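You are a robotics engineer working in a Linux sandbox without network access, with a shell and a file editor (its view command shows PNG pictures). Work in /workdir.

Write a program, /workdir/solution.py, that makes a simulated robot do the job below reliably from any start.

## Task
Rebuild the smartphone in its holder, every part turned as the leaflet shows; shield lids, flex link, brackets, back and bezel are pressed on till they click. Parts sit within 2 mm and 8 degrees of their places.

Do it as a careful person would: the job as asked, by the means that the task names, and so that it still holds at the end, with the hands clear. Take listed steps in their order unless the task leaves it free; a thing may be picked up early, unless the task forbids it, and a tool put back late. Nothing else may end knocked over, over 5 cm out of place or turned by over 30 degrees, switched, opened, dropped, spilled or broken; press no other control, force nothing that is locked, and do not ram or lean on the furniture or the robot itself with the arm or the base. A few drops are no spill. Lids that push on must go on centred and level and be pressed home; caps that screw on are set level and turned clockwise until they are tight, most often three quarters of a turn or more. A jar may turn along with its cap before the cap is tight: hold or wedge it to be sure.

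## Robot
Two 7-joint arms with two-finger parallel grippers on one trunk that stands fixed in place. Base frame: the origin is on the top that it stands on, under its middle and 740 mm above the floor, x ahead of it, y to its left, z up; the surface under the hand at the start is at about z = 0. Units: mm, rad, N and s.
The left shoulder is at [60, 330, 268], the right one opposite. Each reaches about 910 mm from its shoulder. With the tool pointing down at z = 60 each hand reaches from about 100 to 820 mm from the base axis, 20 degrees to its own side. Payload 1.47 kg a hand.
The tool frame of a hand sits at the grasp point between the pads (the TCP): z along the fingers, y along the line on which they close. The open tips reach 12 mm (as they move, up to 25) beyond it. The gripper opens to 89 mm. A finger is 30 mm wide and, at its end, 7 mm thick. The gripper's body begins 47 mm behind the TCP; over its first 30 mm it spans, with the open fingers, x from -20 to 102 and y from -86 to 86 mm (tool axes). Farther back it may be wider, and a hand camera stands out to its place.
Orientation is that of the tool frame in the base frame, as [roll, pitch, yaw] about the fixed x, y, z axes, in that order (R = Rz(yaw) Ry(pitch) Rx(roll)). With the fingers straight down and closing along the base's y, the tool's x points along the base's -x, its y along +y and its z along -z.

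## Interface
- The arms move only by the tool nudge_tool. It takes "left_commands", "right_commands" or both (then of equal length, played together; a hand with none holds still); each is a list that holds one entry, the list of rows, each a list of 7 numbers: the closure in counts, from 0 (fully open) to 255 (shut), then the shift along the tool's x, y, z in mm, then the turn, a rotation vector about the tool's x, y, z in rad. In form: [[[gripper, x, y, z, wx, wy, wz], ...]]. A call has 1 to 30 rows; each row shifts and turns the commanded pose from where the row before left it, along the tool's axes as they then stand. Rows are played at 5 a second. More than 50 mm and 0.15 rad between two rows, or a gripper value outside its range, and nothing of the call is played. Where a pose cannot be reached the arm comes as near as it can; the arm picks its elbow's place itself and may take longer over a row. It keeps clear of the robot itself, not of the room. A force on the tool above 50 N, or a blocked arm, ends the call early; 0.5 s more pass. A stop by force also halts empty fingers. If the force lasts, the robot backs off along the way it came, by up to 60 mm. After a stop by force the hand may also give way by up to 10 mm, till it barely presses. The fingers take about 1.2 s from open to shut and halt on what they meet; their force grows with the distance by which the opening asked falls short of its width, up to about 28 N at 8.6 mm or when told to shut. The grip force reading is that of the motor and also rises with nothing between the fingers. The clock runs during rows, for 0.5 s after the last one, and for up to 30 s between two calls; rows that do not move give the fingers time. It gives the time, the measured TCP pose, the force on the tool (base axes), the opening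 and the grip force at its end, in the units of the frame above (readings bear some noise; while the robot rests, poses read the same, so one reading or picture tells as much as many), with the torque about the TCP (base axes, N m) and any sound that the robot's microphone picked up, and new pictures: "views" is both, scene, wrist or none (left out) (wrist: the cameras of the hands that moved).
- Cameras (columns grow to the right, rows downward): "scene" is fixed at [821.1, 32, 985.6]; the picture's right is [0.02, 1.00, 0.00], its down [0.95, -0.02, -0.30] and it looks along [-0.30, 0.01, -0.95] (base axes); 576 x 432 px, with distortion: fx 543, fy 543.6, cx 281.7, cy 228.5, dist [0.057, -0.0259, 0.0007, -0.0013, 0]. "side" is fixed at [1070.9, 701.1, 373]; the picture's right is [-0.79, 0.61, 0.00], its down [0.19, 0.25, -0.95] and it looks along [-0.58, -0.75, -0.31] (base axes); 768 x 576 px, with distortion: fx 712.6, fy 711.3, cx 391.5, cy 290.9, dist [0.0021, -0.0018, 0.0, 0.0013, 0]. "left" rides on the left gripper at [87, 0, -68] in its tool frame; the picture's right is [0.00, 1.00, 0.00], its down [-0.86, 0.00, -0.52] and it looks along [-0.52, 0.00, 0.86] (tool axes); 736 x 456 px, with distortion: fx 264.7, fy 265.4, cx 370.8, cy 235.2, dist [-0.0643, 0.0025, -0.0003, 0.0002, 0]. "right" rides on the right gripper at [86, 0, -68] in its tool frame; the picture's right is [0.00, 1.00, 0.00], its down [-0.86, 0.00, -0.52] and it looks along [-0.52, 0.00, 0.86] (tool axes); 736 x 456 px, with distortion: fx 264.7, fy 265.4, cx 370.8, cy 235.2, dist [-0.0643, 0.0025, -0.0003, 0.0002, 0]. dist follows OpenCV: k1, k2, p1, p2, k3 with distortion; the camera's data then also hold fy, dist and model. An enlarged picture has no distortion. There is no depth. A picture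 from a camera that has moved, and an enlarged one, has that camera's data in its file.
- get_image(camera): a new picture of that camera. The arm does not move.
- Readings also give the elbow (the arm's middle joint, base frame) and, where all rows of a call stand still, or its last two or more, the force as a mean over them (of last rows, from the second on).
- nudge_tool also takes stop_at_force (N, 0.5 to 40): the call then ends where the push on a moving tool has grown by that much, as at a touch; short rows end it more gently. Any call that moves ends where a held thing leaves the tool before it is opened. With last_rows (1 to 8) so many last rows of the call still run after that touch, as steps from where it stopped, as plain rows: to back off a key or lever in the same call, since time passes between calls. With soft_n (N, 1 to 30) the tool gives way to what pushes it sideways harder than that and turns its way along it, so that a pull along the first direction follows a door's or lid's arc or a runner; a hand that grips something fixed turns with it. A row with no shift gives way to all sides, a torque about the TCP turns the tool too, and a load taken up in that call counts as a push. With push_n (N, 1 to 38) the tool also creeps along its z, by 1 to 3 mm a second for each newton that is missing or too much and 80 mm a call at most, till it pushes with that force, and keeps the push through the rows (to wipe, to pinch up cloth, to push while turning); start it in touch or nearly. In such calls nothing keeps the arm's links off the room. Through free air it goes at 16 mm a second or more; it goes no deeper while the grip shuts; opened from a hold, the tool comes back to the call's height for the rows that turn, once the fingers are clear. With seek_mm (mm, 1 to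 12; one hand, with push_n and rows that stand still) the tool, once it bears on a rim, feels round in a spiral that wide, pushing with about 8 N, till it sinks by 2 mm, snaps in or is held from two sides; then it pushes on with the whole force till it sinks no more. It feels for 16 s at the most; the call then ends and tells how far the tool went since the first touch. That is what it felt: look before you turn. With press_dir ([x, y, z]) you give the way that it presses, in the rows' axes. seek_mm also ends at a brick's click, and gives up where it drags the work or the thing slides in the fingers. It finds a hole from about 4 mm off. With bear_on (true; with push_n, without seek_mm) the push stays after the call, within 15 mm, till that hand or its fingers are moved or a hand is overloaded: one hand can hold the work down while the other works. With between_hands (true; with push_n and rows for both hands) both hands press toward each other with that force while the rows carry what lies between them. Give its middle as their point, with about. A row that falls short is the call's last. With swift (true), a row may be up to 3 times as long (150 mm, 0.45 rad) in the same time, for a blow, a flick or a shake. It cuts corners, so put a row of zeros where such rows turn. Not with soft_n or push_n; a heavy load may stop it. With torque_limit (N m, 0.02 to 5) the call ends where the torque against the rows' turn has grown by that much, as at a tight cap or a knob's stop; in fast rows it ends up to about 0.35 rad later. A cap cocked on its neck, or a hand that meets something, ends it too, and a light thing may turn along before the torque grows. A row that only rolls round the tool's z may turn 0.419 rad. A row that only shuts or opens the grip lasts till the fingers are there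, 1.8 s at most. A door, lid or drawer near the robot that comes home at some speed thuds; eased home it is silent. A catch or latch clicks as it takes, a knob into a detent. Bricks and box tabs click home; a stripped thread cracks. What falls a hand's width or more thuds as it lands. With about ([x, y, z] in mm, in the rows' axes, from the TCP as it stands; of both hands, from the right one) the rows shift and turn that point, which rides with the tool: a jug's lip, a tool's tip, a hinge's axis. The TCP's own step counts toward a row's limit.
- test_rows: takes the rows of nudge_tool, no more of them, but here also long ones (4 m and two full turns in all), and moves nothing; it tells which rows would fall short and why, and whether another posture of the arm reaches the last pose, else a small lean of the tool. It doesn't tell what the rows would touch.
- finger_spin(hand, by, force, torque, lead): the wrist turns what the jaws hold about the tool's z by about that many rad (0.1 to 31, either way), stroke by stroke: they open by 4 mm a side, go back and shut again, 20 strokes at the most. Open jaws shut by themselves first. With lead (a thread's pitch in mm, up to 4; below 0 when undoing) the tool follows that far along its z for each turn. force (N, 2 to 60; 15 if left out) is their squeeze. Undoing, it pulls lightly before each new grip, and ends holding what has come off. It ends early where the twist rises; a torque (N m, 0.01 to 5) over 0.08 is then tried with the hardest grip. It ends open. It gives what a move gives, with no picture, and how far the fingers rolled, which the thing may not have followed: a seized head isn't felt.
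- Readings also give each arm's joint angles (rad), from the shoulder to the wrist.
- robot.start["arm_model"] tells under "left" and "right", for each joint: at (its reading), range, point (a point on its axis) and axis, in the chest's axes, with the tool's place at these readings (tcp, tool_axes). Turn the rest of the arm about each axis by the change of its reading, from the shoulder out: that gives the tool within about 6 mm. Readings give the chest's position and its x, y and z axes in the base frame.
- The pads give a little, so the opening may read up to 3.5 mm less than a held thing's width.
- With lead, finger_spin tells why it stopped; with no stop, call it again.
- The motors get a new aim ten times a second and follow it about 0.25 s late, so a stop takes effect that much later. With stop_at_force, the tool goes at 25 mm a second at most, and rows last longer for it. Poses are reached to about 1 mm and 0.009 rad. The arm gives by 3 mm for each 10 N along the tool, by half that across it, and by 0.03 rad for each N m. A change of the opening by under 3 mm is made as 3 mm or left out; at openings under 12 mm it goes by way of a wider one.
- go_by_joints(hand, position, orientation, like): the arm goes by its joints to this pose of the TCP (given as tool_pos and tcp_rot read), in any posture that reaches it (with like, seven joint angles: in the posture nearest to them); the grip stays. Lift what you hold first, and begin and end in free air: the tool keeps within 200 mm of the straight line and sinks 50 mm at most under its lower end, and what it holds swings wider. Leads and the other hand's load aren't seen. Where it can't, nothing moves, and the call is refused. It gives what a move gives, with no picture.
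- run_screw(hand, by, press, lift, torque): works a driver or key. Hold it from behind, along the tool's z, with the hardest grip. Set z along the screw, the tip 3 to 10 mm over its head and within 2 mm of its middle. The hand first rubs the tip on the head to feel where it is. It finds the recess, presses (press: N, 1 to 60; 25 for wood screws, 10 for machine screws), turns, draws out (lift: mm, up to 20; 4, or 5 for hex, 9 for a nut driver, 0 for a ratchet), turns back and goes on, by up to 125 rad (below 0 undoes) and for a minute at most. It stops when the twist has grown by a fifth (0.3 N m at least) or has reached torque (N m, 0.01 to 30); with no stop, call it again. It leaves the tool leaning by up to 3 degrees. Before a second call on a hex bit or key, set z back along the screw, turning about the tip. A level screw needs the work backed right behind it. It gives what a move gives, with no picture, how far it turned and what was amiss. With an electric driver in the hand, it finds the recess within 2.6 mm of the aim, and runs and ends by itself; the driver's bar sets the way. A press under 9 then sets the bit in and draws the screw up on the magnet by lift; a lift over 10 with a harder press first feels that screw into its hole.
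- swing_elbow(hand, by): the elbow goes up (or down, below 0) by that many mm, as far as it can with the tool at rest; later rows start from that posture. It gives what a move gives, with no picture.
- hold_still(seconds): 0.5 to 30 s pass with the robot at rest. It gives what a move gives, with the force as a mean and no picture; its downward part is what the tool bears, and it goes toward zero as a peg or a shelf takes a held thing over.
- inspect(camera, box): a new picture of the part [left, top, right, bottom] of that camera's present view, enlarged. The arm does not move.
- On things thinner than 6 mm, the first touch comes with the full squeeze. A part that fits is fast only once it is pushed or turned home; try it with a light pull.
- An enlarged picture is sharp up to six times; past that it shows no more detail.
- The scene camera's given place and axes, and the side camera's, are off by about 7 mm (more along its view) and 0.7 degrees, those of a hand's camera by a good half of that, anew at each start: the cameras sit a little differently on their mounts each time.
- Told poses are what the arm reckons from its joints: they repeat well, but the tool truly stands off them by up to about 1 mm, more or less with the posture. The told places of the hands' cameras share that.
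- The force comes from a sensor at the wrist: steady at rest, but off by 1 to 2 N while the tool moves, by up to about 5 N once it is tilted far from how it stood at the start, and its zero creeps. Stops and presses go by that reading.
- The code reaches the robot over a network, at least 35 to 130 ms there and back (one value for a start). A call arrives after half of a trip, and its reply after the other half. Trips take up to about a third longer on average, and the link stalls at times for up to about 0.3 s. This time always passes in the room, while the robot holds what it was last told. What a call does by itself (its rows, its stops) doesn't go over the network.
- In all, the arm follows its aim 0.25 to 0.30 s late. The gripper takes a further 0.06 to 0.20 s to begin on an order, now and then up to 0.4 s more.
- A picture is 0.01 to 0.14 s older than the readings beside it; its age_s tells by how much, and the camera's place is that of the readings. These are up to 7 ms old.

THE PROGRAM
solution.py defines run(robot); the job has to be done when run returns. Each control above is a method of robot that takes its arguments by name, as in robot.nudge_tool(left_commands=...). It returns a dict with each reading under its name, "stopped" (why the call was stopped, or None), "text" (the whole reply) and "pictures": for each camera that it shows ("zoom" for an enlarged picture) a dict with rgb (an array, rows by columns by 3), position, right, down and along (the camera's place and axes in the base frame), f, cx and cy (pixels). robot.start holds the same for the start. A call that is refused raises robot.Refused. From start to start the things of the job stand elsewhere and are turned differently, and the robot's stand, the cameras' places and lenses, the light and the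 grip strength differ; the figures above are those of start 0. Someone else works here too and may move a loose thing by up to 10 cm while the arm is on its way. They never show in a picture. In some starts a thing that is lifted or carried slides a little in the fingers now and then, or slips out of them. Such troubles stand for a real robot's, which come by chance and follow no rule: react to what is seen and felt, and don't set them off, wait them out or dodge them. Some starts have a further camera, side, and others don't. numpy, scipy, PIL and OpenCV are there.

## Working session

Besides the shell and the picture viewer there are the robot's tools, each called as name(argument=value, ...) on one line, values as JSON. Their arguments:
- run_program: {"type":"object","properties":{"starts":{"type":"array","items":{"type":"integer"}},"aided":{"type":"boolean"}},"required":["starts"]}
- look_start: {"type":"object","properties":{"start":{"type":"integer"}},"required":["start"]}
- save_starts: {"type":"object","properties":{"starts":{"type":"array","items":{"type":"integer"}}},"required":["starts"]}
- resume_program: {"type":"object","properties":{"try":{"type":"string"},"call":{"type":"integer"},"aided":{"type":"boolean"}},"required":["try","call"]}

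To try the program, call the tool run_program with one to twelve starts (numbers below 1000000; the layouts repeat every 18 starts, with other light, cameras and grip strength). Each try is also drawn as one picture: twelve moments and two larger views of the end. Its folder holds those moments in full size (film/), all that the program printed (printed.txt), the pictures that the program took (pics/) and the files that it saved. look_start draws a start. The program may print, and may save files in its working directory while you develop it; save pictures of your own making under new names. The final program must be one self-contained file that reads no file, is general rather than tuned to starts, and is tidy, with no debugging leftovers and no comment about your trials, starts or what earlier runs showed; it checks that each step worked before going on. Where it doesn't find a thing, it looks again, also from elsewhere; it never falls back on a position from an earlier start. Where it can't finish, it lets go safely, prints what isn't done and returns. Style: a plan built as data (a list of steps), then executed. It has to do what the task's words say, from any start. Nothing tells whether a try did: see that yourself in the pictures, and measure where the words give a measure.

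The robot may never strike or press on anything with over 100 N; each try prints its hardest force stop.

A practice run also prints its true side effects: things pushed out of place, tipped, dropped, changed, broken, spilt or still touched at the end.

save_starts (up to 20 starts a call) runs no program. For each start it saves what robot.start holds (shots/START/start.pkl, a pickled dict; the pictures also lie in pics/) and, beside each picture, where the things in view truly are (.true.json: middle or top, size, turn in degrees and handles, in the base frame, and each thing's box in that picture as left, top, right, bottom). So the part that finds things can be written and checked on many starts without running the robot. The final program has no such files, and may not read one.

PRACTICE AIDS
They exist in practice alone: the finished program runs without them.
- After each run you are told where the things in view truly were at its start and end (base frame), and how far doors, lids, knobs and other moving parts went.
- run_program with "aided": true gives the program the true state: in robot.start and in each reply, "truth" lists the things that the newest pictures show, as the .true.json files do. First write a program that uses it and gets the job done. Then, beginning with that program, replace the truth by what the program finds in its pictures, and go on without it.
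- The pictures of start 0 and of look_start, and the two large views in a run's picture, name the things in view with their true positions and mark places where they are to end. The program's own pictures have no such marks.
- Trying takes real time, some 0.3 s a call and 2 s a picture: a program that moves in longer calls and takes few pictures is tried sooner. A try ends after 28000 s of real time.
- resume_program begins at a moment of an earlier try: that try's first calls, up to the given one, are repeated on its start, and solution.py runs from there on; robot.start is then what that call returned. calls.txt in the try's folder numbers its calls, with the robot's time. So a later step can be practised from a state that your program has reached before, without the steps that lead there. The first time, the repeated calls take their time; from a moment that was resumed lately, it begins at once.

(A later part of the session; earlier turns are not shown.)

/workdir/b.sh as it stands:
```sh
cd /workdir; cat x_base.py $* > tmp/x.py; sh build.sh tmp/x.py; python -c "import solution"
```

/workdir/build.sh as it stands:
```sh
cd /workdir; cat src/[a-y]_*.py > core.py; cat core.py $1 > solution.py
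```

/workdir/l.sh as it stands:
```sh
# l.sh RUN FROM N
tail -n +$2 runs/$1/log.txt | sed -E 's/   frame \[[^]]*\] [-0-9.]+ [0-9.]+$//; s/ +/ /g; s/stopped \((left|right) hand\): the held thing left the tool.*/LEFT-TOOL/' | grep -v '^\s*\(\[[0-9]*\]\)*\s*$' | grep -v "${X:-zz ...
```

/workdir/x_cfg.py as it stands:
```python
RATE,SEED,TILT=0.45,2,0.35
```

```bash
cd /workdir && grep -n -B7 -A2 -E "shut (10.0 4.6|12.0 (5|6))" runs/041_start6[23]/log.txt | sed 's/runs.041_//; s/log.txt//' | grep -v "refit\|close\|depth err" | cut -c1-200; grep -n -A3 "1340\|1341\|1342\|1343\." runs/045_start62/calls.txt | cut -c1-200 | head
```

```text
start62/-318- choose right costs [1.24] 0.52 w 10.0 tool [ 0.19 25.44 -0.13] [ 47.2 -47.8  80.4] seat False lift 0.0 0.0 tips True
start62/-319-[132]   posture off [ 0.14  0.01  0.04  2.52 -0.    0.61 -2.96] [-0.42  0.01  0.6   2.52 -0.01  0.61 -2.95]
start62/-321-  touch True 2.96 [-0.8 -0.3  2.6]
start62/:323:  shut 10.0 4.6 [ 0.1  2.  -0.2]
start62/-324-SETBACK the fingers lost it
start62/-325-== vibration unit 802.0
--
start63/-44- choose left costs [0.67] 0.58 w 12.0 tool [ -0.68  12.05 -20.49] [ 5.2 -2.7 90. ] seat False lift 0.0 0.0 tips True
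start63/-46-  touch False -1.9 [-0.2 -0.3 -0.2]
start63/:48:  shut 12.0 5.3 [0.4 0.  0.1]
start63/-49-SETBACK the fingers lost it
start63/-50-== earpiece 411.1
start63/-52- choose left costs [0.72] 0.63 w 12.0 tool [ -1.02  11.78 -19.97] [ 5.5 -1.5 90. ] seat False lift 0.0 0.0 tips True
start63/-54-  touch False -1.65 [-0.2 -0.2  0.2]
start63/:56:  shut 12.0 6.0 [0.1 0.1 0.2]
start63/-57-SETBACK the fingers lost it
start63/-58-== earpiece 445.9
start63/-60- choose left costs [2.93] 0.57 w 12.0 tool [ -0.57 -12.71 -19.73] [ -3.5  -1.3 -90. ] seat False lift 0.0 0.0 tips True
start63/-62-  touch False -1.89 [-0.2  0.2  0.5]
start63/:64:  shut 12.0 5.8 [ 0.5 -0.3  0.1]
start63/-65-SETBACK the fingers lost it
start63/-66-== earpiece 476.4
--
start63/-75-[102]comb [487.34 -64.09   3.14] [(([ 454., -143.,    7.]), 147, (0.97), (0.0)), (([549., -94.,  34.]), 104, (0.81), (0.0)), (([549., -94.,  34.]), 76, (0.81), (0.0)), (([ 454., -142.,    
start63/-78- choose left costs [2.54] 0.55 w 12.0 tool [ 0.36 23.68 14.42] [ 69.4 -70.4  68.2] seat False lift 0.0 0.0 tips True
start63/-80-  touch True 0.56 [-1.3  0.1  3. ]
start63/:82:  shut 12.0 5.0 [-0.4 -0.5  0.4]
start63/-83-SETBACK the fingers lost it
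start63/-84-== earpiece 731.5
840:840 1340.3 s nudge_tool
841:841 1341.3 s nudge_tool
842:842 1342.5 s nudge_tool
843:843 1343.7 s nudge_tool
844-844 1344.9 s go_by_joints
845-845 1346.5 s nudge_tool
846-846 1346.5 s inspect
```

```bash
cd /workdir && W=230 X='steer\|resight' sh l.sh 041_start63 30 75 | cut -c1-230
```

```text
[29]survey -330 60 [('fingerpri', ([ 480., -220.]), (0.99)), ('front cam', ([ 472., -327.]), (0.95)), ('wide came', ([ 657., -254.]), (0.91)), ('battery', ([ 564., -271.]), (0.76)), ('earpiece', ([ 657., -345.]), (0.36))]
[35]survey -550 69 []
== earpiece 232.2
[42][43] close earpiece [ 452.95 -141.69 3.56] []
[44] close earpiece [ 452.95 -141.69 3.56] [('earpiece', ([ 453.64, -141.27, 10.27]), 141, (0.45), 0.0)]
[45][46] close earpiece [ 453.25 -259.94 6.46] []
[47] close earpiece [ 453.25 -259.94 6.46] [('earpiece', ([ 454.21, -261. , 8.59]), 123, (0.41), 0.0)]
[48][49] close earpiece [ 658.6 -345.97 5.14] [('earpiece', ([ 660.06, -344.86, 1.03]), 0, (0.27), (0.0))]
[50] close earpiece [ 658.6 -345.97 5.14] [('earpiece', ([ 659.87, -345.12, 6.6 ]), 92, (0.49), 0.0), ('large shi', ([ 668. , -344.99, 16.5 ]), 66, (0.18), 0.0)]
[51]survey -345.4218716790023 68 [('wide came', ([ 657., -253.]), (0.95)), ('front cam', ([ 472., -327.]), (0.84)), ('battery', ([ 565., -271.]), (0.78))]
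[57][58] close earpiece [601.17 140.76 5.39] []
[59] close earpiece [601.17 140.76 5.39] [('earpiece', ([609.16, 139.41, 8.39]), 90, (0.42), 0.0)]
[60][61] close earpiece [606.69 257.45 5.81] []
[62] close earpiece [606.69 257.45 5.81] [('earpiece', ([604.49, 259.15, 11.32]), 175, (0.63), 0.0), ('small shi', ([603.95, 249.95, 8.94]), 119, (0.11), 0.0)]
 choose left costs [0.67] 0.58 w 12.0 tool [ -0.68 12.05 -20.49] [ 5.2 -2.7 90. ] seat False lift 0.0 0.0 tips True
[63][64] refit [ 0.02 -0.13 -0. ] 0.43
 touch False -1.9 [-0.2 -0.3 -0.2]
 depth error 0.46
 shut 12.0 5.3 [0.4 0. 0.1]
SETBACK the fingers lost it
== earpiece 411.1
[65][66][67] close earpiece [604.49 259.15 11.32] [('earpiece', ([604.61, 259.08, 11.32]), 175, (0.57), (0.05))]
 choose left costs [0.72] 0.63 w 12.0 tool [ -1.02 11.78 -19.97] [ 5.5 -1.5 90. ] seat False lift 0.0 0.0 tips True
[68][69] refit [ 0.05 -0.14 -0. ] 0.58
 touch False -1.65 [-0.2 -0.2 0.2]
 depth error 0.14
 shut 12.0 6.0 [0.1 0.1 0.2]
SETBACK the fingers lost it
== earpiece 445.9
[70][71][72] close earpiece [604.61 259.08 11.32] [('earpiece', ([604.5 , 259.38, 11.54]), 177, (0.61), (0.1))]
 choose left costs [2.93] 0.57 w 12.0 tool [ -0.57 -12.71 -19.73] [ -3.5 -1.3 -90. ] seat False lift 0.0 0.0 tips True
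[73][74] refit [-0.07 -0.21 0. ] 0.59
 touch False -1.89 [-0.2 0.2 0.5]
 depth error -0.49
 shut 12.0 5.8 [ 0.5 -0.3 0.1]
SETBACK the fingers lost it
== earpiece 476.4
[75][76][77] close earpiece [604.5 259.38 11.54] [('earpiece', ([604.4 , 259.21, 11.57]), 176, (0.61), 0.15000000000000002)]
[78]survey 259.3836821025819 70 [('back', ([454., 320.]), (0.92)), ('bezel', ([595., 331.]), (0.78)), ('vibration', ([348., 266.]), (0.76)), ('flex link', ([479., 210.]), (0.73))]
[84][85][86] close earpiece [ 454.05 -198.87 5.42] [('earpiece', ([ 453.71, -197.99, 7.82]), 89, (0.42), (0.0))]
[87][88][89] close earpiece [673.83 -24.77 6.71] [('earpiece', ([675.05, -23.72, 4.11]), 90, (0.47), (0.0))]
[90][91][92] close earpiece [ 394.69 -202.01 5.26] [('earpiece', ([ 390.81, -201.45, 10.85]), 117, (0.37), (0.0))]
[93][94][95] close earpiece [ 452.95 -141.69 3.56] [('earpiece', ([ 454.18, -141.23, 8.85]), 167, (0.43), (0.0))]
[96][97][98] close earpiece [ 453.31 -259.4 6.53] [('earpiece', ([ 454.5 , -260.75, 11.36]), 150, (0.41), (0.0))]
[99][100][101] close earpiece [ 392.91 -259.81 4.41] [('earpiece', ([ 393.6 , -259.77, 6.92]), 86, (0.37), (0.0))]
[102]comb [487.34 -64.09 3.14] [(([ 454., -143., 7.]), 147, (0.97), (0.0)), (([549., -94., 34.]), 104, (0.81), (0.0)), (([549., -94., 34.]), 76, (0.81), (0.0)), (([ 454., -142., 6.]), 168, (0.78), (0.0)), (([ 453., -142., 5.]), 18
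[103][104][105] close earpiece [ 453.73 -143.04 6.63] [('earpiece', ([ 454.13, -141.38, 8.46]), 168, (0.4), (0.0))]
[106][107][108] close earpiece [601.17 140.76 5.39] [('earpiece', ([609.3 , 139.45, 9.13]), 89, (0.52), (0.0))]
 choose left costs [2.54] 0.55 w 12.0 tool [ 0.36 23.68 14.42] [ 69.4 -70.4 68.2] seat False lift 0.0 0.0 tips True
[109][110] refit [0.49 0.09 0. ] 0.37
 touch True 0.56 [-1.3 0.1 3. ]
 depth error 0.0
 shut 12.0 5.0 [-0.4 -0.5 0.4]
SETBACK the fingers lost it
== earpiece 731.5
[111][112][113] close earpiece [609.3 139.45 9.13] [('earpiece', ([609.45, 139.46, 8.79]), 90, (0.48), (0.05))]
[114]survey 259.7915265945902 71 [('back', ([455., 320.]), (0.91)), ('bezel', ([596., 330.]), (0.8)), ('flex link', ([479., 210.]), (0.79)), ('vibration', ([348., 266.]), (0.77))]
[120][121][122] close earpiece [548.73 -94.34 33.59] [('earpiece', ([547.36, -95.3 , 32.57]), 93, (0.22), (0.0))]
[123][124][125] close earpiece [ 454.05 -198.87 5.42] [('earpiece', ([ 457.31, -201.35, 7.73]), 89, (0.44), (0.0))]
[126][127][128] close earpiece [673.83 -24.77 6.71] [('earpiece', ([675.26, -23.92, 4.49]), 91, (0.64), (0.0))]
 choose right costs [5.14, 8.0] 0.55 w 9.0 tool [-23.59 0.39 12.28] [126.2 -1.1 127.4] seat False lift 0.0 0.0 tips True
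[129] jump cost 3.4 [([ 0.47, 0.97, 0. , 1.01, 0. , 1.16, -0.96])] [676.68 -14.02 77. ]
[130] refit [-0.17 0.24 -0. ] 0.96
 touch True 3.9 [ 0.3 -0.6 1.3]
 depth error 0.47
 shut 9.2 18.3 [ 0.8 -0.6 -0.8]
 aside 2.29 [600.55 37.43 26.21] [132.4 -28.7 95.5] [-0. 0. -0.]
 down True [ 0.25 -0.03 1.69] [ 0.6 -1.1 1.8] [ 0.92 0.93 -0.02 1.6 -1.56 1.15 2.49]
== earpiece 865.4
[131]comb [617.2 30.06 3.14] [(([617., 31., 5.]), 134, (0.96), 0.0), (([616., 31., 5.]), 122, (0.94), 0.0), (([616., 31., 5.]), 134, (0.92), 0.0), (([616., 31., 5.]), 97, (0.89), 0.0), (([616., 31., 5.]), 97, (0.87), 0.0)]
[132][133] close earpiece [616.61 30.64 4.81] [('earpiece', ([616.84, 30.86, 4.81]), 0, (0.92), (0.0))]
 choose right costs [0.19, -2.82] 3.81 w 12 tool [-0. -1.5 25.38] [127.3 127.3 0. ] seat True lift 3.8 -inf tips False
[134][135] refit [-0.23 -0.01 0. ] 0.98
 touch True 0.26 [ 0.3 -0.9 1.8]
 depth error 0.43
```

```bash
cd /workdir && sh ep.sh '041_*' | cut -c1-170; sh ep.sh '040_*' | cut -c1-150 | grep -v "^ *\(earp\|front\|wide\|main cam\|headph\|ringer\|vibr\|antenna\|finger\)"
```

```text
041_start54 19 parts
    front camera @62 GONE |
    ringer @231 rough |
    vibration unit @295 rough |
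041_start55 19 parts
    earpiece @31 rough |
    vibration unit @265 sag
    antenna @287 rough |
    small shield lid @460 sag
041_start56 19 parts
    antenna @297 rough |
    back @670 sag
041_start57 20 parts
    antenna @304 rough GONE | rough MET | rough |
    fingerprint sensor @351  the right arm was stopped: stopped (rig | tip |  the right arm was stopped: stopped (rig |
    silver bracket @643 LOST |
041_start58 19 parts
    earpiece @32  the right arm was stopped: stopped (rig | tip LOST | tip swept |
    antenna @326 rough |
    battery @472  the right arm was stopped: stopped (rig | rough |
    flex link @631 LOST |
    back @780 sag
041_start59 19 parts
    wide camera @87 tip swept |
    antenna @286 rough |
041_start60 19 parts
041_start61 3 parts
    wide camera @113  the left arm was stopped: stopped (left | tip LOST | tip MET | tip MET | tip LOST | rough MET | shove MET | rough MET | HOPELESS | HOPELESS | HOPELE
041_start62 9 parts
    front camera @123 sag
    headphone jack @228 rough MET | rough |
    vibration unit @315 tip LOST |  the left arm was stopped: stopped (left | tip swept |
    antenna @392  the left arm was stopped: stopped (left | HOPELESS | HOPELESS | HOPELESS | HOPELESS | HOPELESS | HOPELESS | HOPELESS | HOPELESS | HOPELESS | HOPELESS | 
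041_start63 19 parts
    earpiece @32 tip LOST | tip LOST | tip LOST | tip LOST | tip |
    headphone jack @242 GONE |
    bezel @746 sag
041_start64 19 parts
041_start65 19 parts
    earpiece @31 GONE |
    main camera @173 rough MET | rough |
    ringer @291 rough |
    antenna @364 rough |
    large shield lid @581 LOST | tip |
040_start0 17 parts
    main board @433 drop | rough MET | rough |
    flex link @595 drop |
    black bracket @647 drop | rough | NOTSEAT | NOTHOME | tip swept | | tip swept | tip swept | tip swept | tip MET | tip swept | tip F50  the left ar
    silver bracket @928 drop | tip F50 swept | MET | tip swept | tip swept | tip MET | tip swept | tip swept | tip MET | tip swept MET GAVEUP
040_start1 19 parts
    main board @524 drop | MET | MET | rough |
    small shield lid @662 sag
    large shield lid @715 drop | rough | |
    back @957 drop |
    bezel @1010 drop | LOST |
040_start11 10 parts
040_start12 19 parts
    main board @448 drop |
    battery @504 drop |
    small shield lid @566 drop |
    large shield lid @634 drop | rough | |
    flex link @708 drop |
    back @863 drop |
040_start13 19 parts
    large shield lid @682  the right arm was stopped: stopped in r | tip |
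    bezel @955 tip swept | drop |
040_start15 19 parts
    large shield lid @576 drop |
    bezel @832 tip LEANT LEANT LEANT swept | tip F50 LOST | tip LOST | tip F50 LOST | tip LOST | shove | tip LOST | rough LOST | tip swept | tip LOST 
040_start16 15 parts
    charging board @187 drop | rough GONE |  it was not found GAVEUP
    main board @489 drop | MET | MET | rough |
    flex link @663 drop | tip MET | shove |
040_start2 19 parts
    main board @466 drop |
    battery @534 drop | rough |
    bezel @829 tip swept |
040_start5 13 parts
    charging board @394 drop | tip swept |
    small shield lid @805 tip GONE |
040_start7 19 parts
    battery @653 drop | rough |
    flex link @791 drop | tip LOST | tip swept |
    silver bracket @905 drop | rough | |
    back @1003 drop | rough |
    bezel @1052 rough |
040_start8 13 parts
    charging board @233 drop | tip swept |
    main board @559 drop | rough |
    charging board @670 rough MET | rough MET | shove | rough MET | MET | MET | rough MET | MET | rough MET | HOPELESS HOPELESS
040_start9 19 parts
    main board @419 drop | rough |
    flex link @601 drop |
    black bracket @671 drop |  it was not found GAVEUP
    back @790 sag
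    bezel @846 tip swept | drop | tip LOST | tip LOST | tip LOST | tip LOST | tip LOST | tip MET | tip LOST | shove LOST GAVEUP
```

```bash
cd /workdir && cp -r src old/src_0340 && sh b.sh x_cfg.py x_flip.py && python chk.py | tail -3; df -h . | tail -1
```

```text
unknown attrs ['Refused', 'choice', 'default_rng', 'exc_info', 'go_by_joints', 'nudge_tool', 'process_time', 'sliding_window_view', 'stride_tricks', 'sub', 'time']
unused ['RATE', 'TILT']
/dev/vda        252G  7.2G   75G   9% /
```

run_program(starts=[0,2,4,6,7,9,10,12,13,14,15,17], aided=true)

```text
start 0: the program ran to its end; ended at 950 s after 514 calls; force stops 0; side effects: none; picture: runs/046_start0/film.png
truly, at the start (base frame, mm): clamped phone frame middle [576.0, 9.0, 18.0], turned 94.0 degrees; main camera middle [452.0, 124.0, 7.0], turned -127.0 degrees; wide camera middle [397.0, 40.0, 7.0], turned 41.0 degrees; front camera middle [495.0, -181.0, 7.0], turned -97.0 degrees; earpiece middle [403.0, 88.0, 7.0], turned 114.0 degrees; ringer module middle [663.0, 93.0, 7.0], turned -157.0 degrees; headphone jack middle [626.0, 398.0, 7.0], turned -155.0 degrees; vibration unit middle [598.0, 278.0, 7.0], turned 146.0 degrees; antenna module middle [422.0, -35.0, 7.0], turned -162.0 degrees; fingerprint sensor middle [584.0, -274.0, 7.0], turned -153.0 degrees; green main board middle [530.0, -120.0, 15.0], turned 90.0 degrees; blue charging board middle [546.0, 190.0, 16.0], turned 90.0 degrees; smartphone battery middle [565.0, -220.0, 16.0], turned 90.0 degrees; large shield lid middle [610.0, -80.0, 15.0], turned 90.0 degrees; small shield lid middle [610.0, -140.0, 15.0], turned 90.0 degrees; main flex link middle [480.0, 260.0, 14.0], turned 90.0 degrees
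truly, at the end (base frame, mm): clamped phone frame middle [576.0, 9.0, 18.0], turned 94.0 degrees; main camera middle [452.0, 124.0, 7.0], turned -127.0 degrees; wide camera middle [397.0, 40.0, 7.0], turned 41.0 degrees; front camera middle [495.0, -181.0, 7.0], turned -97.0 degrees; earpiece middle [403.0, 88.0, 7.0], turned 114.0 degrees; ringer module middle [663.0, 93.0, 7.0], turned -157.0 degrees; headphone jack middle [626.0, 398.0, 7.0], turned -155.0 degrees; vibration unit middle [598.0, 278.0, 7.0], turned 146.0 degrees; antenna module middle [422.0, -35.0, 7.0], turned -162.0 degrees; fingerprint sensor middle [584.0, -274.0, 7.0], turned -153.0 degrees; green main board middle [530.0, -120.0, 15.0], turned 90.0 degrees; blue charging board middle [546.0, 190.0, 16.0], turned 90.0 degrees; smartphone battery middle [459.0, -381.0, 7.0], turned 88.0 degrees; large shield lid middle [610.0, -80.0, 15.0], turned 90.0 degrees; small shield lid middle [610.0, -140.0, 15.0], turned 90.0 degrees; main flex link middle [480.0, 260.0, 14.0], turned 90.0 degrees
righted battery [1, 1]
FAILED black bracket [6, 0]
FAILED silver bracket [6, 0]
The phone is rebuilt.
real | 1920 | cpu | 295 | 0 | setbacks

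start 2: the program ran to its end; ended at 1105 s after 600 calls; force stops 0; side effects: none; picture: runs/046_start2/film.png
truly, at the start (base frame, mm): clamped phone frame middle [534.0, 82.0, 18.0], turned -74.0 degrees; main camera middle [352.0, 64.0, 7.0], turned 83.0 degrees; wide camera middle [356.0, 117.0, 7.0], turned 11.0 degrees; front camera middle [502.0, -184.0, 7.0], turned -60.0 degrees; earpiece middle [370.0, 18.0, 7.0], turned 24.0 degrees; ringer module middle [438.0, 197.0, 7.0], turned -34.0 degrees; headphone jack middle [582.0, 212.0, 7.0], turned 146.0 degrees; vibration unit middle [637.0, 406.0, 7.0], turned 72.0 degrees; antenna module middle [619.0, -45.0, 7.0], turned -45.0 degrees; fingerprint sensor middle [384.0, -252.0, 7.0], turned -178.0 degrees; green main board middle [530.0, -70.0, 15.0], turned 90.0 degrees; blue charging board middle [546.0, 240.0, 16.0], turned 90.0 degrees; smartphone battery middle [565.0, -170.0, 16.0], turned 90.0 degrees; large shield lid middle [610.0, -30.0, 15.0], turned 90.0 degrees; small shield lid middle [610.0, -90.0, 15.0], turned 90.0 degrees; main flex link middle [480.0, 310.0, 14.0], turned 90.0 degrees
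truly, at the end (base frame, mm): clamped phone frame middle [534.0, 82.0, 18.0], turned -74.0 degrees; main camera middle [352.0, 64.0, 7.0], turned 83.0 degrees; wide camera middle [356.0, 117.0, 7.0], turned 11.0 degrees; front camera middle [502.0, -184.0, 7.0], turned -60.0 degrees; earpiece middle [370.0, 18.0, 7.0], turned 24.0 degrees; ringer module middle [438.0, 197.0, 7.0], turned -34.0 degrees; headphone jack middle [582.0, 212.0, 7.0], turned 146.0 degrees; vibration unit middle [637.0, 406.0, 7.0], turned 72.0 degrees; antenna module middle [619.0, -45.0, 7.0], turned -45.0 degrees; fingerprint sensor middle [384.0, -252.0, 7.0], turned -178.0 degrees; green main board middle [530.0, -70.0, 15.0], turned 90.0 degrees; blue charging board middle [545.0, 240.0, 16.0], turned 90.0 degrees; smartphone battery middle [565.0, -170.0, 16.0], turned 90.0 degrees; large shield lid middle [610.0, -30.0, 15.0], turned 90.0 degrees; small shield lid middle [610.0, -90.0, 15.0], turned 90.0 degrees; main flex link middle [480.0, 310.0, 14.0], turned 90.0 degrees
FAILED charging board [6, 0]
FAILED silver bracket [6, 0]
FAILED black bracket [6, 0]
The phone is rebuilt.
real | 2153 | cpu | 366 | 0 | setbacks

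start 4: the program ran to its end; ended at 1241 s after 707 calls; force stops 0; side effects: none; picture: runs/046_start4/film.png
truly, at the start (base frame, mm): clamped phone frame middle [485.0, 100.0, 18.0], turned 90.0 degrees; main camera middle [487.0, -104.0, 7.0], turned -167.0 degrees; wide camera middle [374.0, 10.0, 7.0], turned 92.0 degrees; front camera middle [381.0, -205.0, 7.0], turned -3.0 degrees; earpiece middle [436.0, -99.0, 7.0], turned -120.0 degrees; ringer module middle [604.0, 50.0, 7.0], turned -77.0 degrees; headphone jack middle [572.0, 521.0, 7.0], turned -146.0 degrees; vibration unit middle [577.0, 344.0, 7.0], turned -30.0 degrees; antenna module middle [620.0, -100.0, 7.0], turned 158.0 degrees; fingerprint sensor middle [436.0, -203.0, 7.0], turned 90.0 degrees; green main board middle [530.0, -70.0, 15.0], turned 90.0 degrees; blue charging board middle [546.0, 240.0, 16.0], turned 90.0 degrees; smartphone battery middle [565.0, -170.0, 16.0], turned 90.0 degrees; large shield lid middle [610.0, -30.0, 15.0], turned 90.0 degrees; small shield lid middle [610.0, -90.0, 15.0], turned 90.0 degrees; main flex link middle [480.0, 310.0, 14.0], turned 90.0 degrees
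truly, at the end (base frame, mm): clamped phone frame middle [485.0, 100.0, 18.0], turned 90.0 degrees; main camera middle [487.0, -104.0, 7.0], turned -167.0 degrees; wide camera middle [374.0, 10.0, 7.0], turned 92.0 degrees; front camera middle [381.0, -205.0, 7.0], turned -3.0 degrees; earpiece middle [436.0, -99.0, 7.0], turned -120.0 degrees; ringer module middle [604.0, 50.0, 7.0], turned -77.0 degrees; headphone jack middle [572.0, 521.0, 7.0], turned -146.0 degrees; vibration unit middle [577.0, 344.0, 7.0], turned -30.0 degrees; antenna module middle [620.0, -100.0, 7.0], turned 158.0 degrees; fingerprint sensor middle [436.0, -203.0, 7.0], turned 90.0 degrees; green main board middle [530.0, -70.0, 15.0], turned 90.0 degrees; blue charging board middle [546.0, 240.0, 16.0], turned 90.0 degrees; smartphone battery middle [565.0, -170.0, 16.0], turned 90.0 degrees; large shield lid middle [610.0, -30.0, 15.0], turned 90.0 degrees; small shield lid middle [609.0, -90.0, 15.0], turned -90.0 degrees; main flex link middle [480.0, 310.0, 14.0], turned 90.0 degrees
FAILED bezel [5, 6]
FAILED black bracket [6, 0]
FAILED small shield lid [6, 0]
The phone is rebuilt.
real | 2221 | cpu | 338 | 1 | setbacks | bezel: fingers met something

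start 6: the program ran to its end; ended at 1265 s after 674 calls; force stops 0; side effects: none; picture: runs/046_start6/film.png
truly, at the start (base frame, mm): clamped phone frame middle [490.0, -12.0, 18.0], turned 68.0 degrees; main camera middle [520.0, 98.0, 7.0], turned 126.0 degrees; wide camera middle [657.0, -156.0, 7.0], turned 38.0 degrees; front camera middle [406.0, -322.0, 7.0], turned 5.0 degrees; earpiece middle [482.0, -160.0, 7.0], turned 142.0 degrees; ringer module middle [562.0, -181.0, 7.0], turned 11.0 degrees; headphone jack middle [654.0, 366.0, 7.0], turned -23.0 degrees; vibration unit middle [348.0, 306.0, 7.0], turned -138.0 degrees; antenna module middle [625.0, -40.0, 7.0], turned 0.0 degrees; fingerprint sensor middle [544.0, -230.0, 7.0], turned -88.0 degrees; green main board middle [530.0, -170.0, 15.0], turned 90.0 degrees; blue charging board middle [546.0, 140.0, 16.0], turned 90.0 degrees; smartphone battery middle [565.0, -270.0, 16.0], turned 90.0 degrees; large shield lid middle [610.0, -130.0, 15.0], turned 90.0 degrees; small shield lid middle [610.0, -190.0, 15.0], turned 90.0 degrees; main flex link middle [480.0, 210.0, 14.0], turned 90.0 degrees
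truly, at the end (base frame, mm): clamped phone frame middle [490.0, -13.0, 18.0], turned 68.0 degrees; main camera middle [520.0, 97.0, 7.0], turned 126.0 degrees; wide camera middle [657.0, -157.0, 7.0], turned 38.0 degrees; front camera middle [406.0, -323.0, 7.0], turned 5.0 degrees; earpiece middle [482.0, -161.0, 7.0], turned 142.0 degrees; ringer module middle [562.0, -182.0, 7.0], turned 11.0 degrees; headphone jack middle [607.0, 429.0, 7.0], turned -27.0 degrees; vibration unit middle [348.0, 305.0, 7.0], turned -138.0 degrees; antenna module middle [625.0, -41.0, 7.0], turned 0.0 degrees; fingerprint sensor middle [544.0, -231.0, 7.0], turned -88.0 degrees; green main board middle [530.0, -171.0, 15.0], turned 90.0 degrees; blue charging board middle [546.0, 139.0, 16.0], turned 90.0 degrees; smartphone battery middle [565.0, -271.0, 16.0], turned 90.0 degrees; large shield lid middle [610.0, -131.0, 15.0], turned 90.0 degrees; small shield lid middle [610.0, -191.0, 15.0], turned 90.0 degrees; main flex link middle [502.0, 481.0, 4.0], turned -148.0 degrees
FAILED flex link [6, 0]
FAILED silver bracket [6, 0]
FAILED bezel [5, 6]
The phone is rebuilt.
real | 2312 | cpu | 391 | 8 | setbacks | flex lin:s now the measured one | flex lin: fingers met something | flex lin: fingers met something | bezel:the fingers lost it | bezel: fingers met something | bezel:the fingers lost it

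start 7: the program ran to its end; ended at 918 s after 480 calls; force stops 0; side effects: none; picture: runs/046_start7/film.png
truly, at the start (base frame, mm): clamped phone frame middle [485.0, 100.0, 18.0], turned 90.0 degrees; main camera middle [622.0, -47.0, 7.0], turned -103.0 degrees; wide camera middle [360.0, 144.0, 7.0], turned -90.0 degrees; front camera middle [636.0, -119.0, 7.0], turned 37.0 degrees; earpiece middle [619.0, 70.0, 7.0], turned 36.0 degrees; ringer module middle [385.0, 13.0, 7.0], turned -20.0 degrees; headphone jack middle [688.0, 182.0, 3.0], turned 167.0 degrees; vibration unit middle [358.0, 357.0, 7.0], turned 177.0 degrees; antenna module middle [467.0, -4.0, 7.0], turned 104.0 degrees; fingerprint sensor middle [408.0, -133.0, 7.0], turned -37.0 degrees; green main board middle [530.0, -70.0, 15.0], turned 90.0 degrees; blue charging board middle [546.0, 240.0, 16.0], turned 90.0 degrees; smartphone battery middle [565.0, -170.0, 16.0], turned 90.0 degrees; large shield lid middle [610.0, -30.0, 15.0], turned 90.0 degrees; small shield lid middle [610.0, -90.0, 15.0], turned 90.0 degrees; main flex link middle [480.0, 310.0, 14.0], turned 90.0 degrees
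truly, at the end (base frame, mm): clamped phone frame middle [485.0, 100.0, 18.0], turned 90.0 degrees; main camera middle [622.0, -47.0, 7.0], turned -103.0 degrees; wide camera middle [360.0, 144.0, 7.0], turned -90.0 degrees; front camera middle [636.0, -119.0, 7.0], turned 37.0 degrees; earpiece middle [619.0, 70.0, 7.0], turned 36.0 degrees; ringer module middle [385.0, 13.0, 7.0], turned -20.0 degrees; headphone jack middle [688.0, 182.0, 3.0], turned 167.0 degrees; vibration unit middle [358.0, 357.0, 7.0], turned 177.0 degrees; antenna module middle [467.0, -4.0, 7.0], turned 104.0 degrees; fingerprint sensor middle [408.0, -133.0, 7.0], turned -37.0 degrees; green main board middle [530.0, -70.0, 15.0], turned 90.0 degrees; blue charging board middle [545.0, 239.0, 16.0], turned 90.0 degrees; smartphone battery middle [489.0, -331.0, 7.0], turned 3.0 degrees; large shield lid middle [610.0, -30.0, 15.0], turned 90.0 degrees; small shield lid middle [610.0, -90.0, 15.0], turned 90.0 degrees; main flex link middle [557.0, 494.0, 5.0], turned -72.0 degrees
righted battery [1, 1]
FAILED flex link [1, 6]
FAILED charging board [6, 0]
The phone is rebuilt.
real | 1800 | cpu | 287 | 4 | setbacks | flex lin: fingers met something | flex lin: fingers met something | flex lin: fingers met something | charging:the fingers lost it

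start 9: the program ran to its end; ended at 817 s after 442 calls; force stops 0; side effects: none; picture: runs/046_start9/film.png
truly, at the start (base frame, mm): clamped phone frame middle [488.0, -64.0, 18.0], turned 89.0 degrees; main camera middle [406.0, 84.0, 7.0], turned -129.0 degrees; wide camera middle [658.0, -252.0, 7.0], turned -163.0 degrees; front camera middle [473.0, -326.0, 7.0], turned 134.0 degrees; earpiece middle [676.0, -23.0, 6.0], turned -126.0 degrees; ringer module middle [365.0, 83.0, 7.0], turned 144.0 degrees; headphone jack middle [618.0, -27.0, 7.0], turned -122.0 degrees; vibration unit middle [348.0, 266.0, 7.0], turned -39.0 degrees; antenna module middle [571.0, -196.0, 7.0], turned -123.0 degrees; fingerprint sensor middle [481.0, -219.0, 7.0], turned 110.0 degrees; green main board middle [530.0, -170.0, 15.0], turned 90.0 degrees; blue charging board middle [546.0, 140.0, 16.0], turned 90.0 degrees; smartphone battery middle [565.0, -270.0, 16.0], turned 90.0 degrees; large shield lid middle [610.0, -130.0, 15.0], turned 90.0 degrees; small shield lid middle [610.0, -190.0, 15.0], turned 90.0 degrees; main flex link middle [480.0, 210.0, 14.0], turned 90.0 degrees
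truly, at the end (base frame, mm): clamped phone frame middle [488.0, -64.0, 18.0], turned 89.0 degrees; main camera middle [406.0, 84.0, 7.0], turned -129.0 degrees; wide camera middle [658.0, -252.0, 7.0], turned -163.0 degrees; front camera middle [473.0, -326.0, 7.0], turned 134.0 degrees; earpiece middle [676.0, -23.0, 6.0], turned -126.0 degrees; ringer module middle [365.0, 83.0, 7.0], turned 144.0 degrees; headphone jack middle [618.0, -27.0, 7.0], turned -122.0 degrees; vibration unit middle [348.0, 266.0, 7.0], turned -39.0 degrees; antenna module middle [571.0, -196.0, 7.0], turned -123.0 degrees; fingerprint sensor middle [481.0, -219.0, 7.0], turned 110.0 degrees; green main board middle [530.0, -170.0, 15.0], turned 90.0 degrees; blue charging board middle [543.0, 141.0, 16.0], turned 94.0 degrees; smartphone battery middle [560.0, -421.0, 7.0], turned 172.0 degrees; large shield lid middle [610.0, -130.0, 15.0], turned 90.0 degrees; small shield lid middle [610.0, -190.0, 15.0], turned 90.0 degrees; main flex link middle [480.0, 210.0, 14.0], turned 90.0 degrees
righted bezel [1, 1]
righted battery [1, 1]
FAILED charging board [6, 0]
The phone is rebuilt.
real | 1740 | cpu | 263 | 0 | setbacks

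start 10: the program ran to its end; ended at 967 s after 528 calls; force stops 0; side effects: none; picture: runs/046_start10/film.png
truly, at the start (base frame, mm): clamped phone frame middle [494.0, 21.0, 18.0], turned -102.0 degrees; main camera middle [653.0, -275.0, 7.0], turned -164.0 degrees; wide camera middle [443.0, -116.0, 7.0], turned -147.0 degrees; front camera middle [621.0, -251.0, 7.0], turned 160.0 degrees; earpiece middle [640.0, -112.0, 7.0], turned 136.0 degrees; ringer module middle [630.0, 18.0, 7.0], turned 137.0 degrees; headphone jack middle [371.0, 82.0, 7.0], turned -159.0 degrees; vibration unit middle [640.0, 260.0, 7.0], turned -41.0 degrees; antenna module middle [440.0, -154.0, 7.0], turned 167.0 degrees; fingerprint sensor middle [515.0, -307.0, 7.0], turned 149.0 degrees; green main board middle [530.0, -170.0, 15.0], turned 90.0 degrees; blue charging board middle [546.0, 140.0, 16.0], turned 90.0 degrees; smartphone battery middle [565.0, -270.0, 16.0], turned 90.0 degrees; large shield lid middle [610.0, -130.0, 15.0], turned 90.0 degrees; small shield lid middle [610.0, -190.0, 15.0], turned 90.0 degrees; main flex link middle [480.0, 210.0, 14.0], turned 90.0 degrees
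truly, at the end (base frame, mm): clamped phone frame middle [494.0, 21.0, 18.0], turned -102.0 degrees; main camera middle [653.0, -275.0, 7.0], turned -164.0 degrees; wide camera middle [443.0, -116.0, 7.0], turned -147.0 degrees; front camera middle [621.0, -251.0, 7.0], turned 160.0 degrees; earpiece middle [640.0, -112.0, 7.0], turned 136.0 degrees; ringer module middle [630.0, 18.0, 7.0], turned 137.0 degrees; headphone jack middle [371.0, 82.0, 7.0], turned -159.0 degrees; vibration unit middle [640.0, 260.0, 7.0], turned -41.0 degrees; antenna module middle [440.0, -154.0, 7.0], turned 167.0 degrees; fingerprint sensor middle [515.0, -307.0, 7.0], turned 149.0 degrees; green main board middle [575.0, -416.0, 6.0], turned -9.0 degrees; blue charging board middle [546.0, 140.0, 16.0], turned 90.0 degrees; smartphone battery middle [565.0, -270.0, 16.0], turned 90.0 degrees; large shield lid middle [610.0, -130.0, 15.0], turned 90.0 degrees; small shield lid middle [610.0, -190.0, 15.0], turned 90.0 degrees; main flex link middle [555.0, 395.0, 5.0], turned -151.0 degrees
righted main board [1, 2]
FAILED black bracket [6, 0]
FAILED flex link [1, 6]
The phone is rebuilt.
real | 1985 | cpu | 318 | 5 | setbacks | main boa: fingers met something | flex lin:the fingers lost it | flex lin:the fingers lost it | flex lin: fingers met something | flex lin:the fingers lost it

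start 12: the program ran to its end; ended at 933 s after 505 calls; force stops 0; side effects: none; picture: runs/046_start12/film.png
truly, at the start (base frame, mm): clamped phone frame middle [500.0, 79.0, 18.0], turned 84.0 degrees; main camera middle [501.0, -155.0, 7.0], turned -77.0 degrees; wide camera middle [580.0, -142.0, 7.0], turned -31.0 degrees; front camera middle [456.0, -289.0, 7.0], turned -168.0 degrees; earpiece middle [301.0, 146.0, 7.0], turned 79.0 degrees; ringer module middle [401.0, -78.0, 11.0], turned 27.0 degrees; headphone jack middle [549.0, 440.0, 7.0], turned 6.0 degrees; vibration unit middle [534.0, 258.0, 7.0], turned -170.0 degrees; antenna module middle [317.0, -51.0, 7.0], turned -62.0 degrees; fingerprint sensor middle [381.0, -238.0, 7.0], turned -91.0 degrees; green main board middle [480.0, -120.0, 15.0], turned 90.0 degrees; blue charging board middle [496.0, 190.0, 16.0], turned 90.0 degrees; smartphone battery middle [515.0, -220.0, 16.0], turned 90.0 degrees; large shield lid middle [560.0, -80.0, 15.0], turned 90.0 degrees; small shield lid middle [560.0, -140.0, 15.0], turned 90.0 degrees; main flex link middle [430.0, 260.0, 14.0], turned 90.0 degrees
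truly, at the end (base frame, mm): clamped phone frame middle [500.0, 79.0, 18.0], turned 84.0 degrees; main camera middle [501.0, -155.0, 7.0], turned -77.0 degrees; wide camera middle [580.0, -142.0, 7.0], turned -31.0 degrees; front camera middle [456.0, -289.0, 7.0], turned -168.0 degrees; earpiece middle [301.0, 146.0, 7.0], turned 79.0 degrees; ringer module middle [401.0, -78.0, 11.0], turned 27.0 degrees; headphone jack middle [549.0, 440.0, 7.0], turned 6.0 degrees; vibration unit middle [534.0, 258.0, 7.0], turned -170.0 degrees; antenna module middle [317.0, -51.0, 7.0], turned -62.0 degrees; fingerprint sensor middle [381.0, -238.0, 7.0], turned -91.0 degrees; green main board middle [365.0, -326.0, 6.0], turned -57.0 degrees; blue charging board middle [496.0, 190.0, 16.0], turned 90.0 degrees; smartphone battery middle [530.0, -385.0, 7.0], turned -3.0 degrees; large shield lid middle [560.0, -80.0, 15.0], turned 90.0 degrees; small shield lid middle [560.0, -140.0, 15.0], turned 90.0 degrees; main flex link middle [430.0, 260.0, 14.0], turned 90.0 degrees
righted battery [1, 1]
FAILED black bracket [6, 0]
FAILED main board [1, 6]
The phone is rebuilt.
real | 1941 | cpu | 335 | 5 | setbacks | main boa: fingers met something | main boa: fingers met something | main boa: fingers met something | main boa: fingers met something | main boa: fingers met something

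start 13: the program ran to its end; ended at 908 s after 554 calls; force stops 0; side effects: none; picture: runs/046_start13/film.png
truly, at the start (base frame, mm): clamped phone frame middle [485.0, 0.0, 18.0], turned 90.0 degrees; main camera middle [669.0, -69.0, 7.0], turned 79.0 degrees; wide camera middle [407.0, -88.0, 7.0], turned -14.0 degrees; front camera middle [546.0, -225.0, 7.0], turned 119.0 degrees; earpiece middle [344.0, -259.0, 7.0], turned -45.0 degrees; ringer module middle [653.0, 4.0, 7.0], turned 118.0 degrees; headphone jack middle [613.0, 102.0, 7.0], turned 128.0 degrees; vibration unit middle [576.0, 298.0, 7.0], turned 25.0 degrees; antenna module middle [329.0, -316.0, 3.0], turned 173.0 degrees; fingerprint sensor middle [603.0, -224.0, 7.0], turned -64.0 degrees; green main board middle [530.0, -170.0, 15.0], turned 90.0 degrees; blue charging board middle [546.0, 140.0, 16.0], turned 90.0 degrees; smartphone battery middle [565.0, -270.0, 16.0], turned 90.0 degrees; large shield lid middle [610.0, -130.0, 15.0], turned 90.0 degrees; small shield lid middle [610.0, -190.0, 15.0], turned 90.0 degrees; main flex link middle [480.0, 210.0, 14.0], turned 90.0 degrees
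truly, at the end (base frame, mm): clamped phone frame middle [485.0, -1.0, 18.0], turned 90.0 degrees; main camera middle [669.0, -70.0, 7.0], turned 79.0 degrees; wide camera middle [407.0, -89.0, 7.0], turned -14.0 degrees; front camera middle [546.0, -226.0, 7.0], turned 119.0 degrees; earpiece middle [344.0, -260.0, 7.0], turned -45.0 degrees; ringer module middle [653.0, 3.0, 7.0], turned 118.0 degrees; headphone jack middle [613.0, 101.0, 7.0], turned 128.0 degrees; vibration unit middle [574.0, 297.0, 7.0], turned 20.0 degrees; antenna module middle [329.0, -316.0, 3.0], turned 173.0 degrees; fingerprint sensor middle [603.0, -225.0, 7.0], turned -64.0 degrees; green main board middle [530.0, -171.0, 15.0], turned 90.0 degrees; blue charging board middle [546.0, 139.0, 16.0], turned 90.0 degrees; smartphone battery middle [565.0, -271.0, 16.0], turned 90.0 degrees; large shield lid middle [610.0, -131.0, 15.0], turned 90.0 degrees; small shield lid middle [609.0, -192.0, 15.0], turned 90.0 degrees; main flex link middle [480.0, 209.0, 14.0], turned 90.0 degrees
FAILED silver bracket [6, 0]
FAILED small shield lid [6, 0]
righted bezel [1, 2]
The phone is rebuilt.
real | 1803 | cpu | 265 | 0 | setbacks

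start 14: the program ran to its end; ended at 1082 s after 613 calls; force stops 0; side effects: none; picture: runs/046_start14/film.png
truly, at the start (base frame, mm): clamped phone frame middle [485.0, 50.0, 18.0], turned 90.0 degrees; main camera middle [615.0, 153.0, 7.0], turned -120.0 degrees; wide camera middle [366.0, -117.0, 7.0], turned -113.0 degrees; front camera middle [439.0, -290.0, 7.0], turned 159.0 degrees; earpiece middle [355.0, 235.0, 7.0], turned 171.0 degrees; ringer module middle [683.0, 85.0, 3.0], turned -54.0 degrees; headphone jack middle [336.0, 350.0, 5.0], turned -53.0 degrees; vibration unit middle [562.0, 394.0, 7.0], turned -152.0 degrees; antenna module middle [353.0, -178.0, 7.0], turned -13.0 degrees; fingerprint sensor middle [419.0, -242.0, 7.0], turned -170.0 degrees; green main board middle [530.0, -120.0, 15.0], turned 90.0 degrees; blue charging board middle [546.0, 190.0, 16.0], turned 90.0 degrees; smartphone battery middle [565.0, -220.0, 16.0], turned 90.0 degrees; large shield lid middle [610.0, -80.0, 15.0], turned 90.0 degrees; small shield lid middle [610.0, -140.0, 15.0], turned 90.0 degrees; main flex link middle [480.0, 260.0, 14.0], turned 90.0 degrees
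truly, at the end (base frame, mm): clamped phone frame middle [485.0, 50.0, 18.0], turned 90.0 degrees; main camera middle [615.0, 153.0, 7.0], turned -120.0 degrees; wide camera middle [366.0, -117.0, 7.0], turned -113.0 degrees; front camera middle [439.0, -290.0, 7.0], turned 159.0 degrees; earpiece middle [355.0, 235.0, 7.0], turned 171.0 degrees; ringer module middle [683.0, 85.0, 3.0], turned -54.0 degrees; headphone jack middle [336.0, 350.0, 5.0], turned -53.0 degrees; vibration unit middle [562.0, 394.0, 7.0], turned -152.0 degrees; antenna module middle [353.0, -178.0, 7.0], turned -13.0 degrees; fingerprint sensor middle [419.0, -242.0, 7.0], turned -170.0 degrees; green main board middle [530.0, -120.0, 15.0], turned 90.0 degrees; blue charging board middle [546.0, 190.0, 16.0], turned 90.0 degrees; smartphone battery middle [565.0, -220.0, 16.0], turned 90.0 degrees; large shield lid middle [610.0, -80.0, 15.0], turned 90.0 degrees; small shield lid middle [610.0, -140.0, 15.0], turned 90.0 degrees; main flex link middle [384.0, 281.0, 5.0], turned 97.0 degrees
FAILED bezel [6, 0]
FAILED black bracket [6, 0]
FAILED flex link [3, 6]
The phone is rebuilt.
real | 2014 | cpu | 300 | 4 | setbacks | flex lin:the fingers lost it | flex lin:the fingers lost it | flex lin: fingers met something | flex lin: fingers met something

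start 15: the program ran to its end; ended at 986 s after 531 calls; force stops 0; side effects: none; picture: runs/046_start15/film.png
truly, at the start (base frame, mm): clamped phone frame middle [485.0, 100.0, 18.0], turned 90.0 degrees; main camera middle [421.0, -7.0, 7.0], turned -31.0 degrees; wide camera middle [602.0, 117.0, 7.0], turned 107.0 degrees; front camera middle [437.0, -121.0, 7.0], turned -32.0 degrees; earpiece middle [366.0, 85.0, 7.0], turned -83.0 degrees; ringer module middle [508.0, 292.0, 7.0], turned -98.0 degrees; headphone jack middle [660.0, 85.0, 7.0], turned -122.0 degrees; vibration unit middle [496.0, 356.0, 7.0], turned 75.0 degrees; antenna module middle [354.0, -80.0, 7.0], turned 27.0 degrees; fingerprint sensor middle [584.0, -120.0, 7.0], turned -121.0 degrees; green main board middle [530.0, -70.0, 15.0], turned 90.0 degrees; blue charging board middle [546.0, 240.0, 16.0], turned 90.0 degrees; smartphone battery middle [565.0, -170.0, 16.0], turned 90.0 degrees; large shield lid middle [610.0, -30.0, 15.0], turned 90.0 degrees; small shield lid middle [610.0, -90.0, 15.0], turned 90.0 degrees; main flex link middle [480.0, 310.0, 14.0], turned 90.0 degrees
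truly, at the end (base frame, mm): clamped phone frame middle [485.0, 100.0, 18.0], turned 90.0 degrees; main camera middle [421.0, -7.0, 7.0], turned -31.0 degrees; wide camera middle [602.0, 117.0, 7.0], turned 107.0 degrees; front camera middle [437.0, -121.0, 7.0], turned -32.0 degrees; earpiece middle [366.0, 85.0, 7.0], turned -83.0 degrees; ringer module middle [508.0, 292.0, 7.0], turned -98.0 degrees; headphone jack middle [660.0, 85.0, 7.0], turned -122.0 degrees; vibration unit middle [496.0, 356.0, 7.0], turned 75.0 degrees; antenna module middle [354.0, -80.0, 7.0], turned 27.0 degrees; fingerprint sensor middle [584.0, -120.0, 7.0], turned -121.0 degrees; green main board middle [530.0, -70.0, 15.0], turned 90.0 degrees; blue charging board middle [546.0, 240.0, 16.0], turned 90.0 degrees; smartphone battery middle [473.0, -213.0, 7.0], turned 103.0 degrees; large shield lid middle [610.0, -30.0, 15.0], turned 90.0 degrees; small shield lid middle [610.0, -90.0, 15.0], turned 90.0 degrees; main flex link middle [480.0, 310.0, 14.0], turned 90.0 degrees
FAILED black bracket [6, 0]
righted battery [1, 1]
FAILED silver bracket [6, 0]
The phone is rebuilt.
real | 1920 | cpu | 295 | 0 | setbacks

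start 17: the program ran to its end; ended at 1058 s after 524 calls; force stops 0; side effects: none; picture: runs/046_start17/film.png
truly, at the start (base frame, mm): clamped phone frame middle [522.0, 80.0, 18.0], turned -96.0 degrees; main camera middle [350.0, 195.0, 7.0], turned 180.0 degrees; wide camera middle [350.0, 100.0, 7.0], turned -178.0 degrees; front camera middle [504.0, -183.0, 7.0], turned -104.0 degrees; earpiece middle [648.0, 146.0, 7.0], turned -19.0 degrees; ringer module middle [657.0, 494.0, 7.0], turned 139.0 degrees; headphone jack middle [512.0, 248.0, 7.0], turned 12.0 degrees; vibration unit middle [375.0, 308.0, 7.0], turned -70.0 degrees; antenna module middle [472.0, 179.0, 7.0], turned 104.0 degrees; fingerprint sensor middle [405.0, -197.0, 7.0], turned -36.0 degrees; green main board middle [530.0, -70.0, 15.0], turned 90.0 degrees; blue charging board middle [546.0, 240.0, 16.0], turned 90.0 degrees; smartphone battery middle [565.0, -170.0, 16.0], turned 90.0 degrees; large shield lid middle [610.0, -30.0, 15.0], turned 90.0 degrees; small shield lid middle [610.0, -90.0, 15.0], turned 90.0 degrees; main flex link middle [480.0, 310.0, 14.0], turned 90.0 degrees
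truly, at the end (base frame, mm): clamped phone frame middle [522.0, 80.0, 18.0], turned -96.0 degrees; main camera middle [350.0, 195.0, 7.0], turned 180.0 degrees; wide camera middle [350.0, 100.0, 7.0], turned -178.0 degrees; front camera middle [504.0, -183.0, 7.0], turned -104.0 degrees; earpiece middle [648.0, 146.0, 7.0], turned -19.0 degrees; ringer module middle [657.0, 494.0, 7.0], turned 139.0 degrees; headphone jack middle [512.0, 248.0, 7.0], turned 12.0 degrees; vibration unit middle [375.0, 308.0, 7.0], turned -70.0 degrees; antenna module middle [472.0, 179.0, 7.0], turned 104.0 degrees; fingerprint sensor middle [405.0, -197.0, 7.0], turned -36.0 degrees; green main board middle [530.0, -70.0, 15.0], turned 90.0 degrees; blue charging board middle [546.0, 240.0, 16.0], turned 90.0 degrees; smartphone battery middle [476.0, -313.0, 7.0], turned 5.0 degrees; large shield lid middle [610.0, -31.0, 15.0], turned 90.0 degrees; small shield lid middle [610.0, -90.0, 15.0], turned 90.0 degrees; main flex link middle [480.0, 310.0, 14.0], turned 90.0 degrees
righted battery [1, 1]
FAILED large shield lid [6, 0]
FAILED silver bracket [6, 0]
The phone is rebuilt.
real | 2138 | cpu | 391 | 0 | setbacks
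```

```bash
cd /workdir
sh ep.sh '046_*' | cut -c1-200
```

```text
046_start0 3 parts
    battery @32 tip swept | tip swept |
    black bracket @62 rough | rough | rough | rough | rough | rough
    silver bracket @118 rough | rough | rough | rough | rough | rough
046_start10 3 parts
    main board @31 tip swept | tip MET | tip swept |
    black bracket @68 rough | rough | rough | rough | rough | rough
    flex link @124 tip swept | rough | tip LOST | tip LOST | tip MET | shove | tip LOST
046_start12 3 parts
    battery @34 tip swept | tip swept |
    black bracket @64 rough | rough | rough | rough | rough | rough
    main board @119 tip swept | tip MET | rough MET | tip MET | rough MET | rough | tip MET
046_start13 3 parts
    silver bracket @32 rough | rough | rough | rough | rough | rough
    small shield lid @88 tip | tip | tip | tip | tip | tip
    bezel @153 tip swept | tip swept | rough |
046_start14 3 parts
    bezel @32 tip | tip | tip | tip | tip | tip
    black bracket @92 rough | rough | rough | rough | rough | rough
    flex link @147 tip LOST | tip swept | rough | tip LOST | tip MET | shove | tip MET | shove | shove
046_start15 3 parts
    black bracket @34 rough | rough | rough | rough | rough | rough
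    battery @94 tip swept | tip swept |
    silver bracket @124 rough | rough | rough | rough | rough | rough
046_start17 3 parts
    battery @32 tip swept | tip swept |
    large shield lid @62 tip | tip | tip | tip | tip | tip
    silver bracket @131 rough | rough | rough | rough | rough | rough
046_start2 3 parts
    charging board @32 tip | tip | tip | tip | tip | tip
    silver bracket @97 rough | rough | rough | rough | rough | rough
    black bracket @152 rough | rough | rough | rough | rough | rough
046_start4 3 parts
    bezel @32 tip | tip | tip | tip | tip swept | tip MET | tip swept | drag | drag | drag | drag
    black bracket @126 rough | rough | rough | rough | rough | rough
    small shield lid @186 tip | tip | tip | tip | tip | tip
046_start6 3 parts
    flex link @32 tip  the left arm was stopped: stopped (left | tip swept | tip MET | shove | tip MET | shove
    silver bracket @87 rough | rough | rough | rough | rough | rough
    bezel @142 tip | tip | tip | tip | tip swept | tip LOST | tip MET | tip LOST | tip MET | tip MET | shove
046_start7 3 parts
    battery @32 tip swept | tip swept |
    flex link @62 tip swept | tip MET | shove | tip MET | shove | rough | tip MET
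    charging board @122 tip | tip LOST | tip | tip | tip | tip
046_start9 3 parts
    bezel @34 tip swept | tip swept |
    battery @62 tip swept | tip swept |
    charging board @92 tip | tip | tip | tip | tip | tip
```

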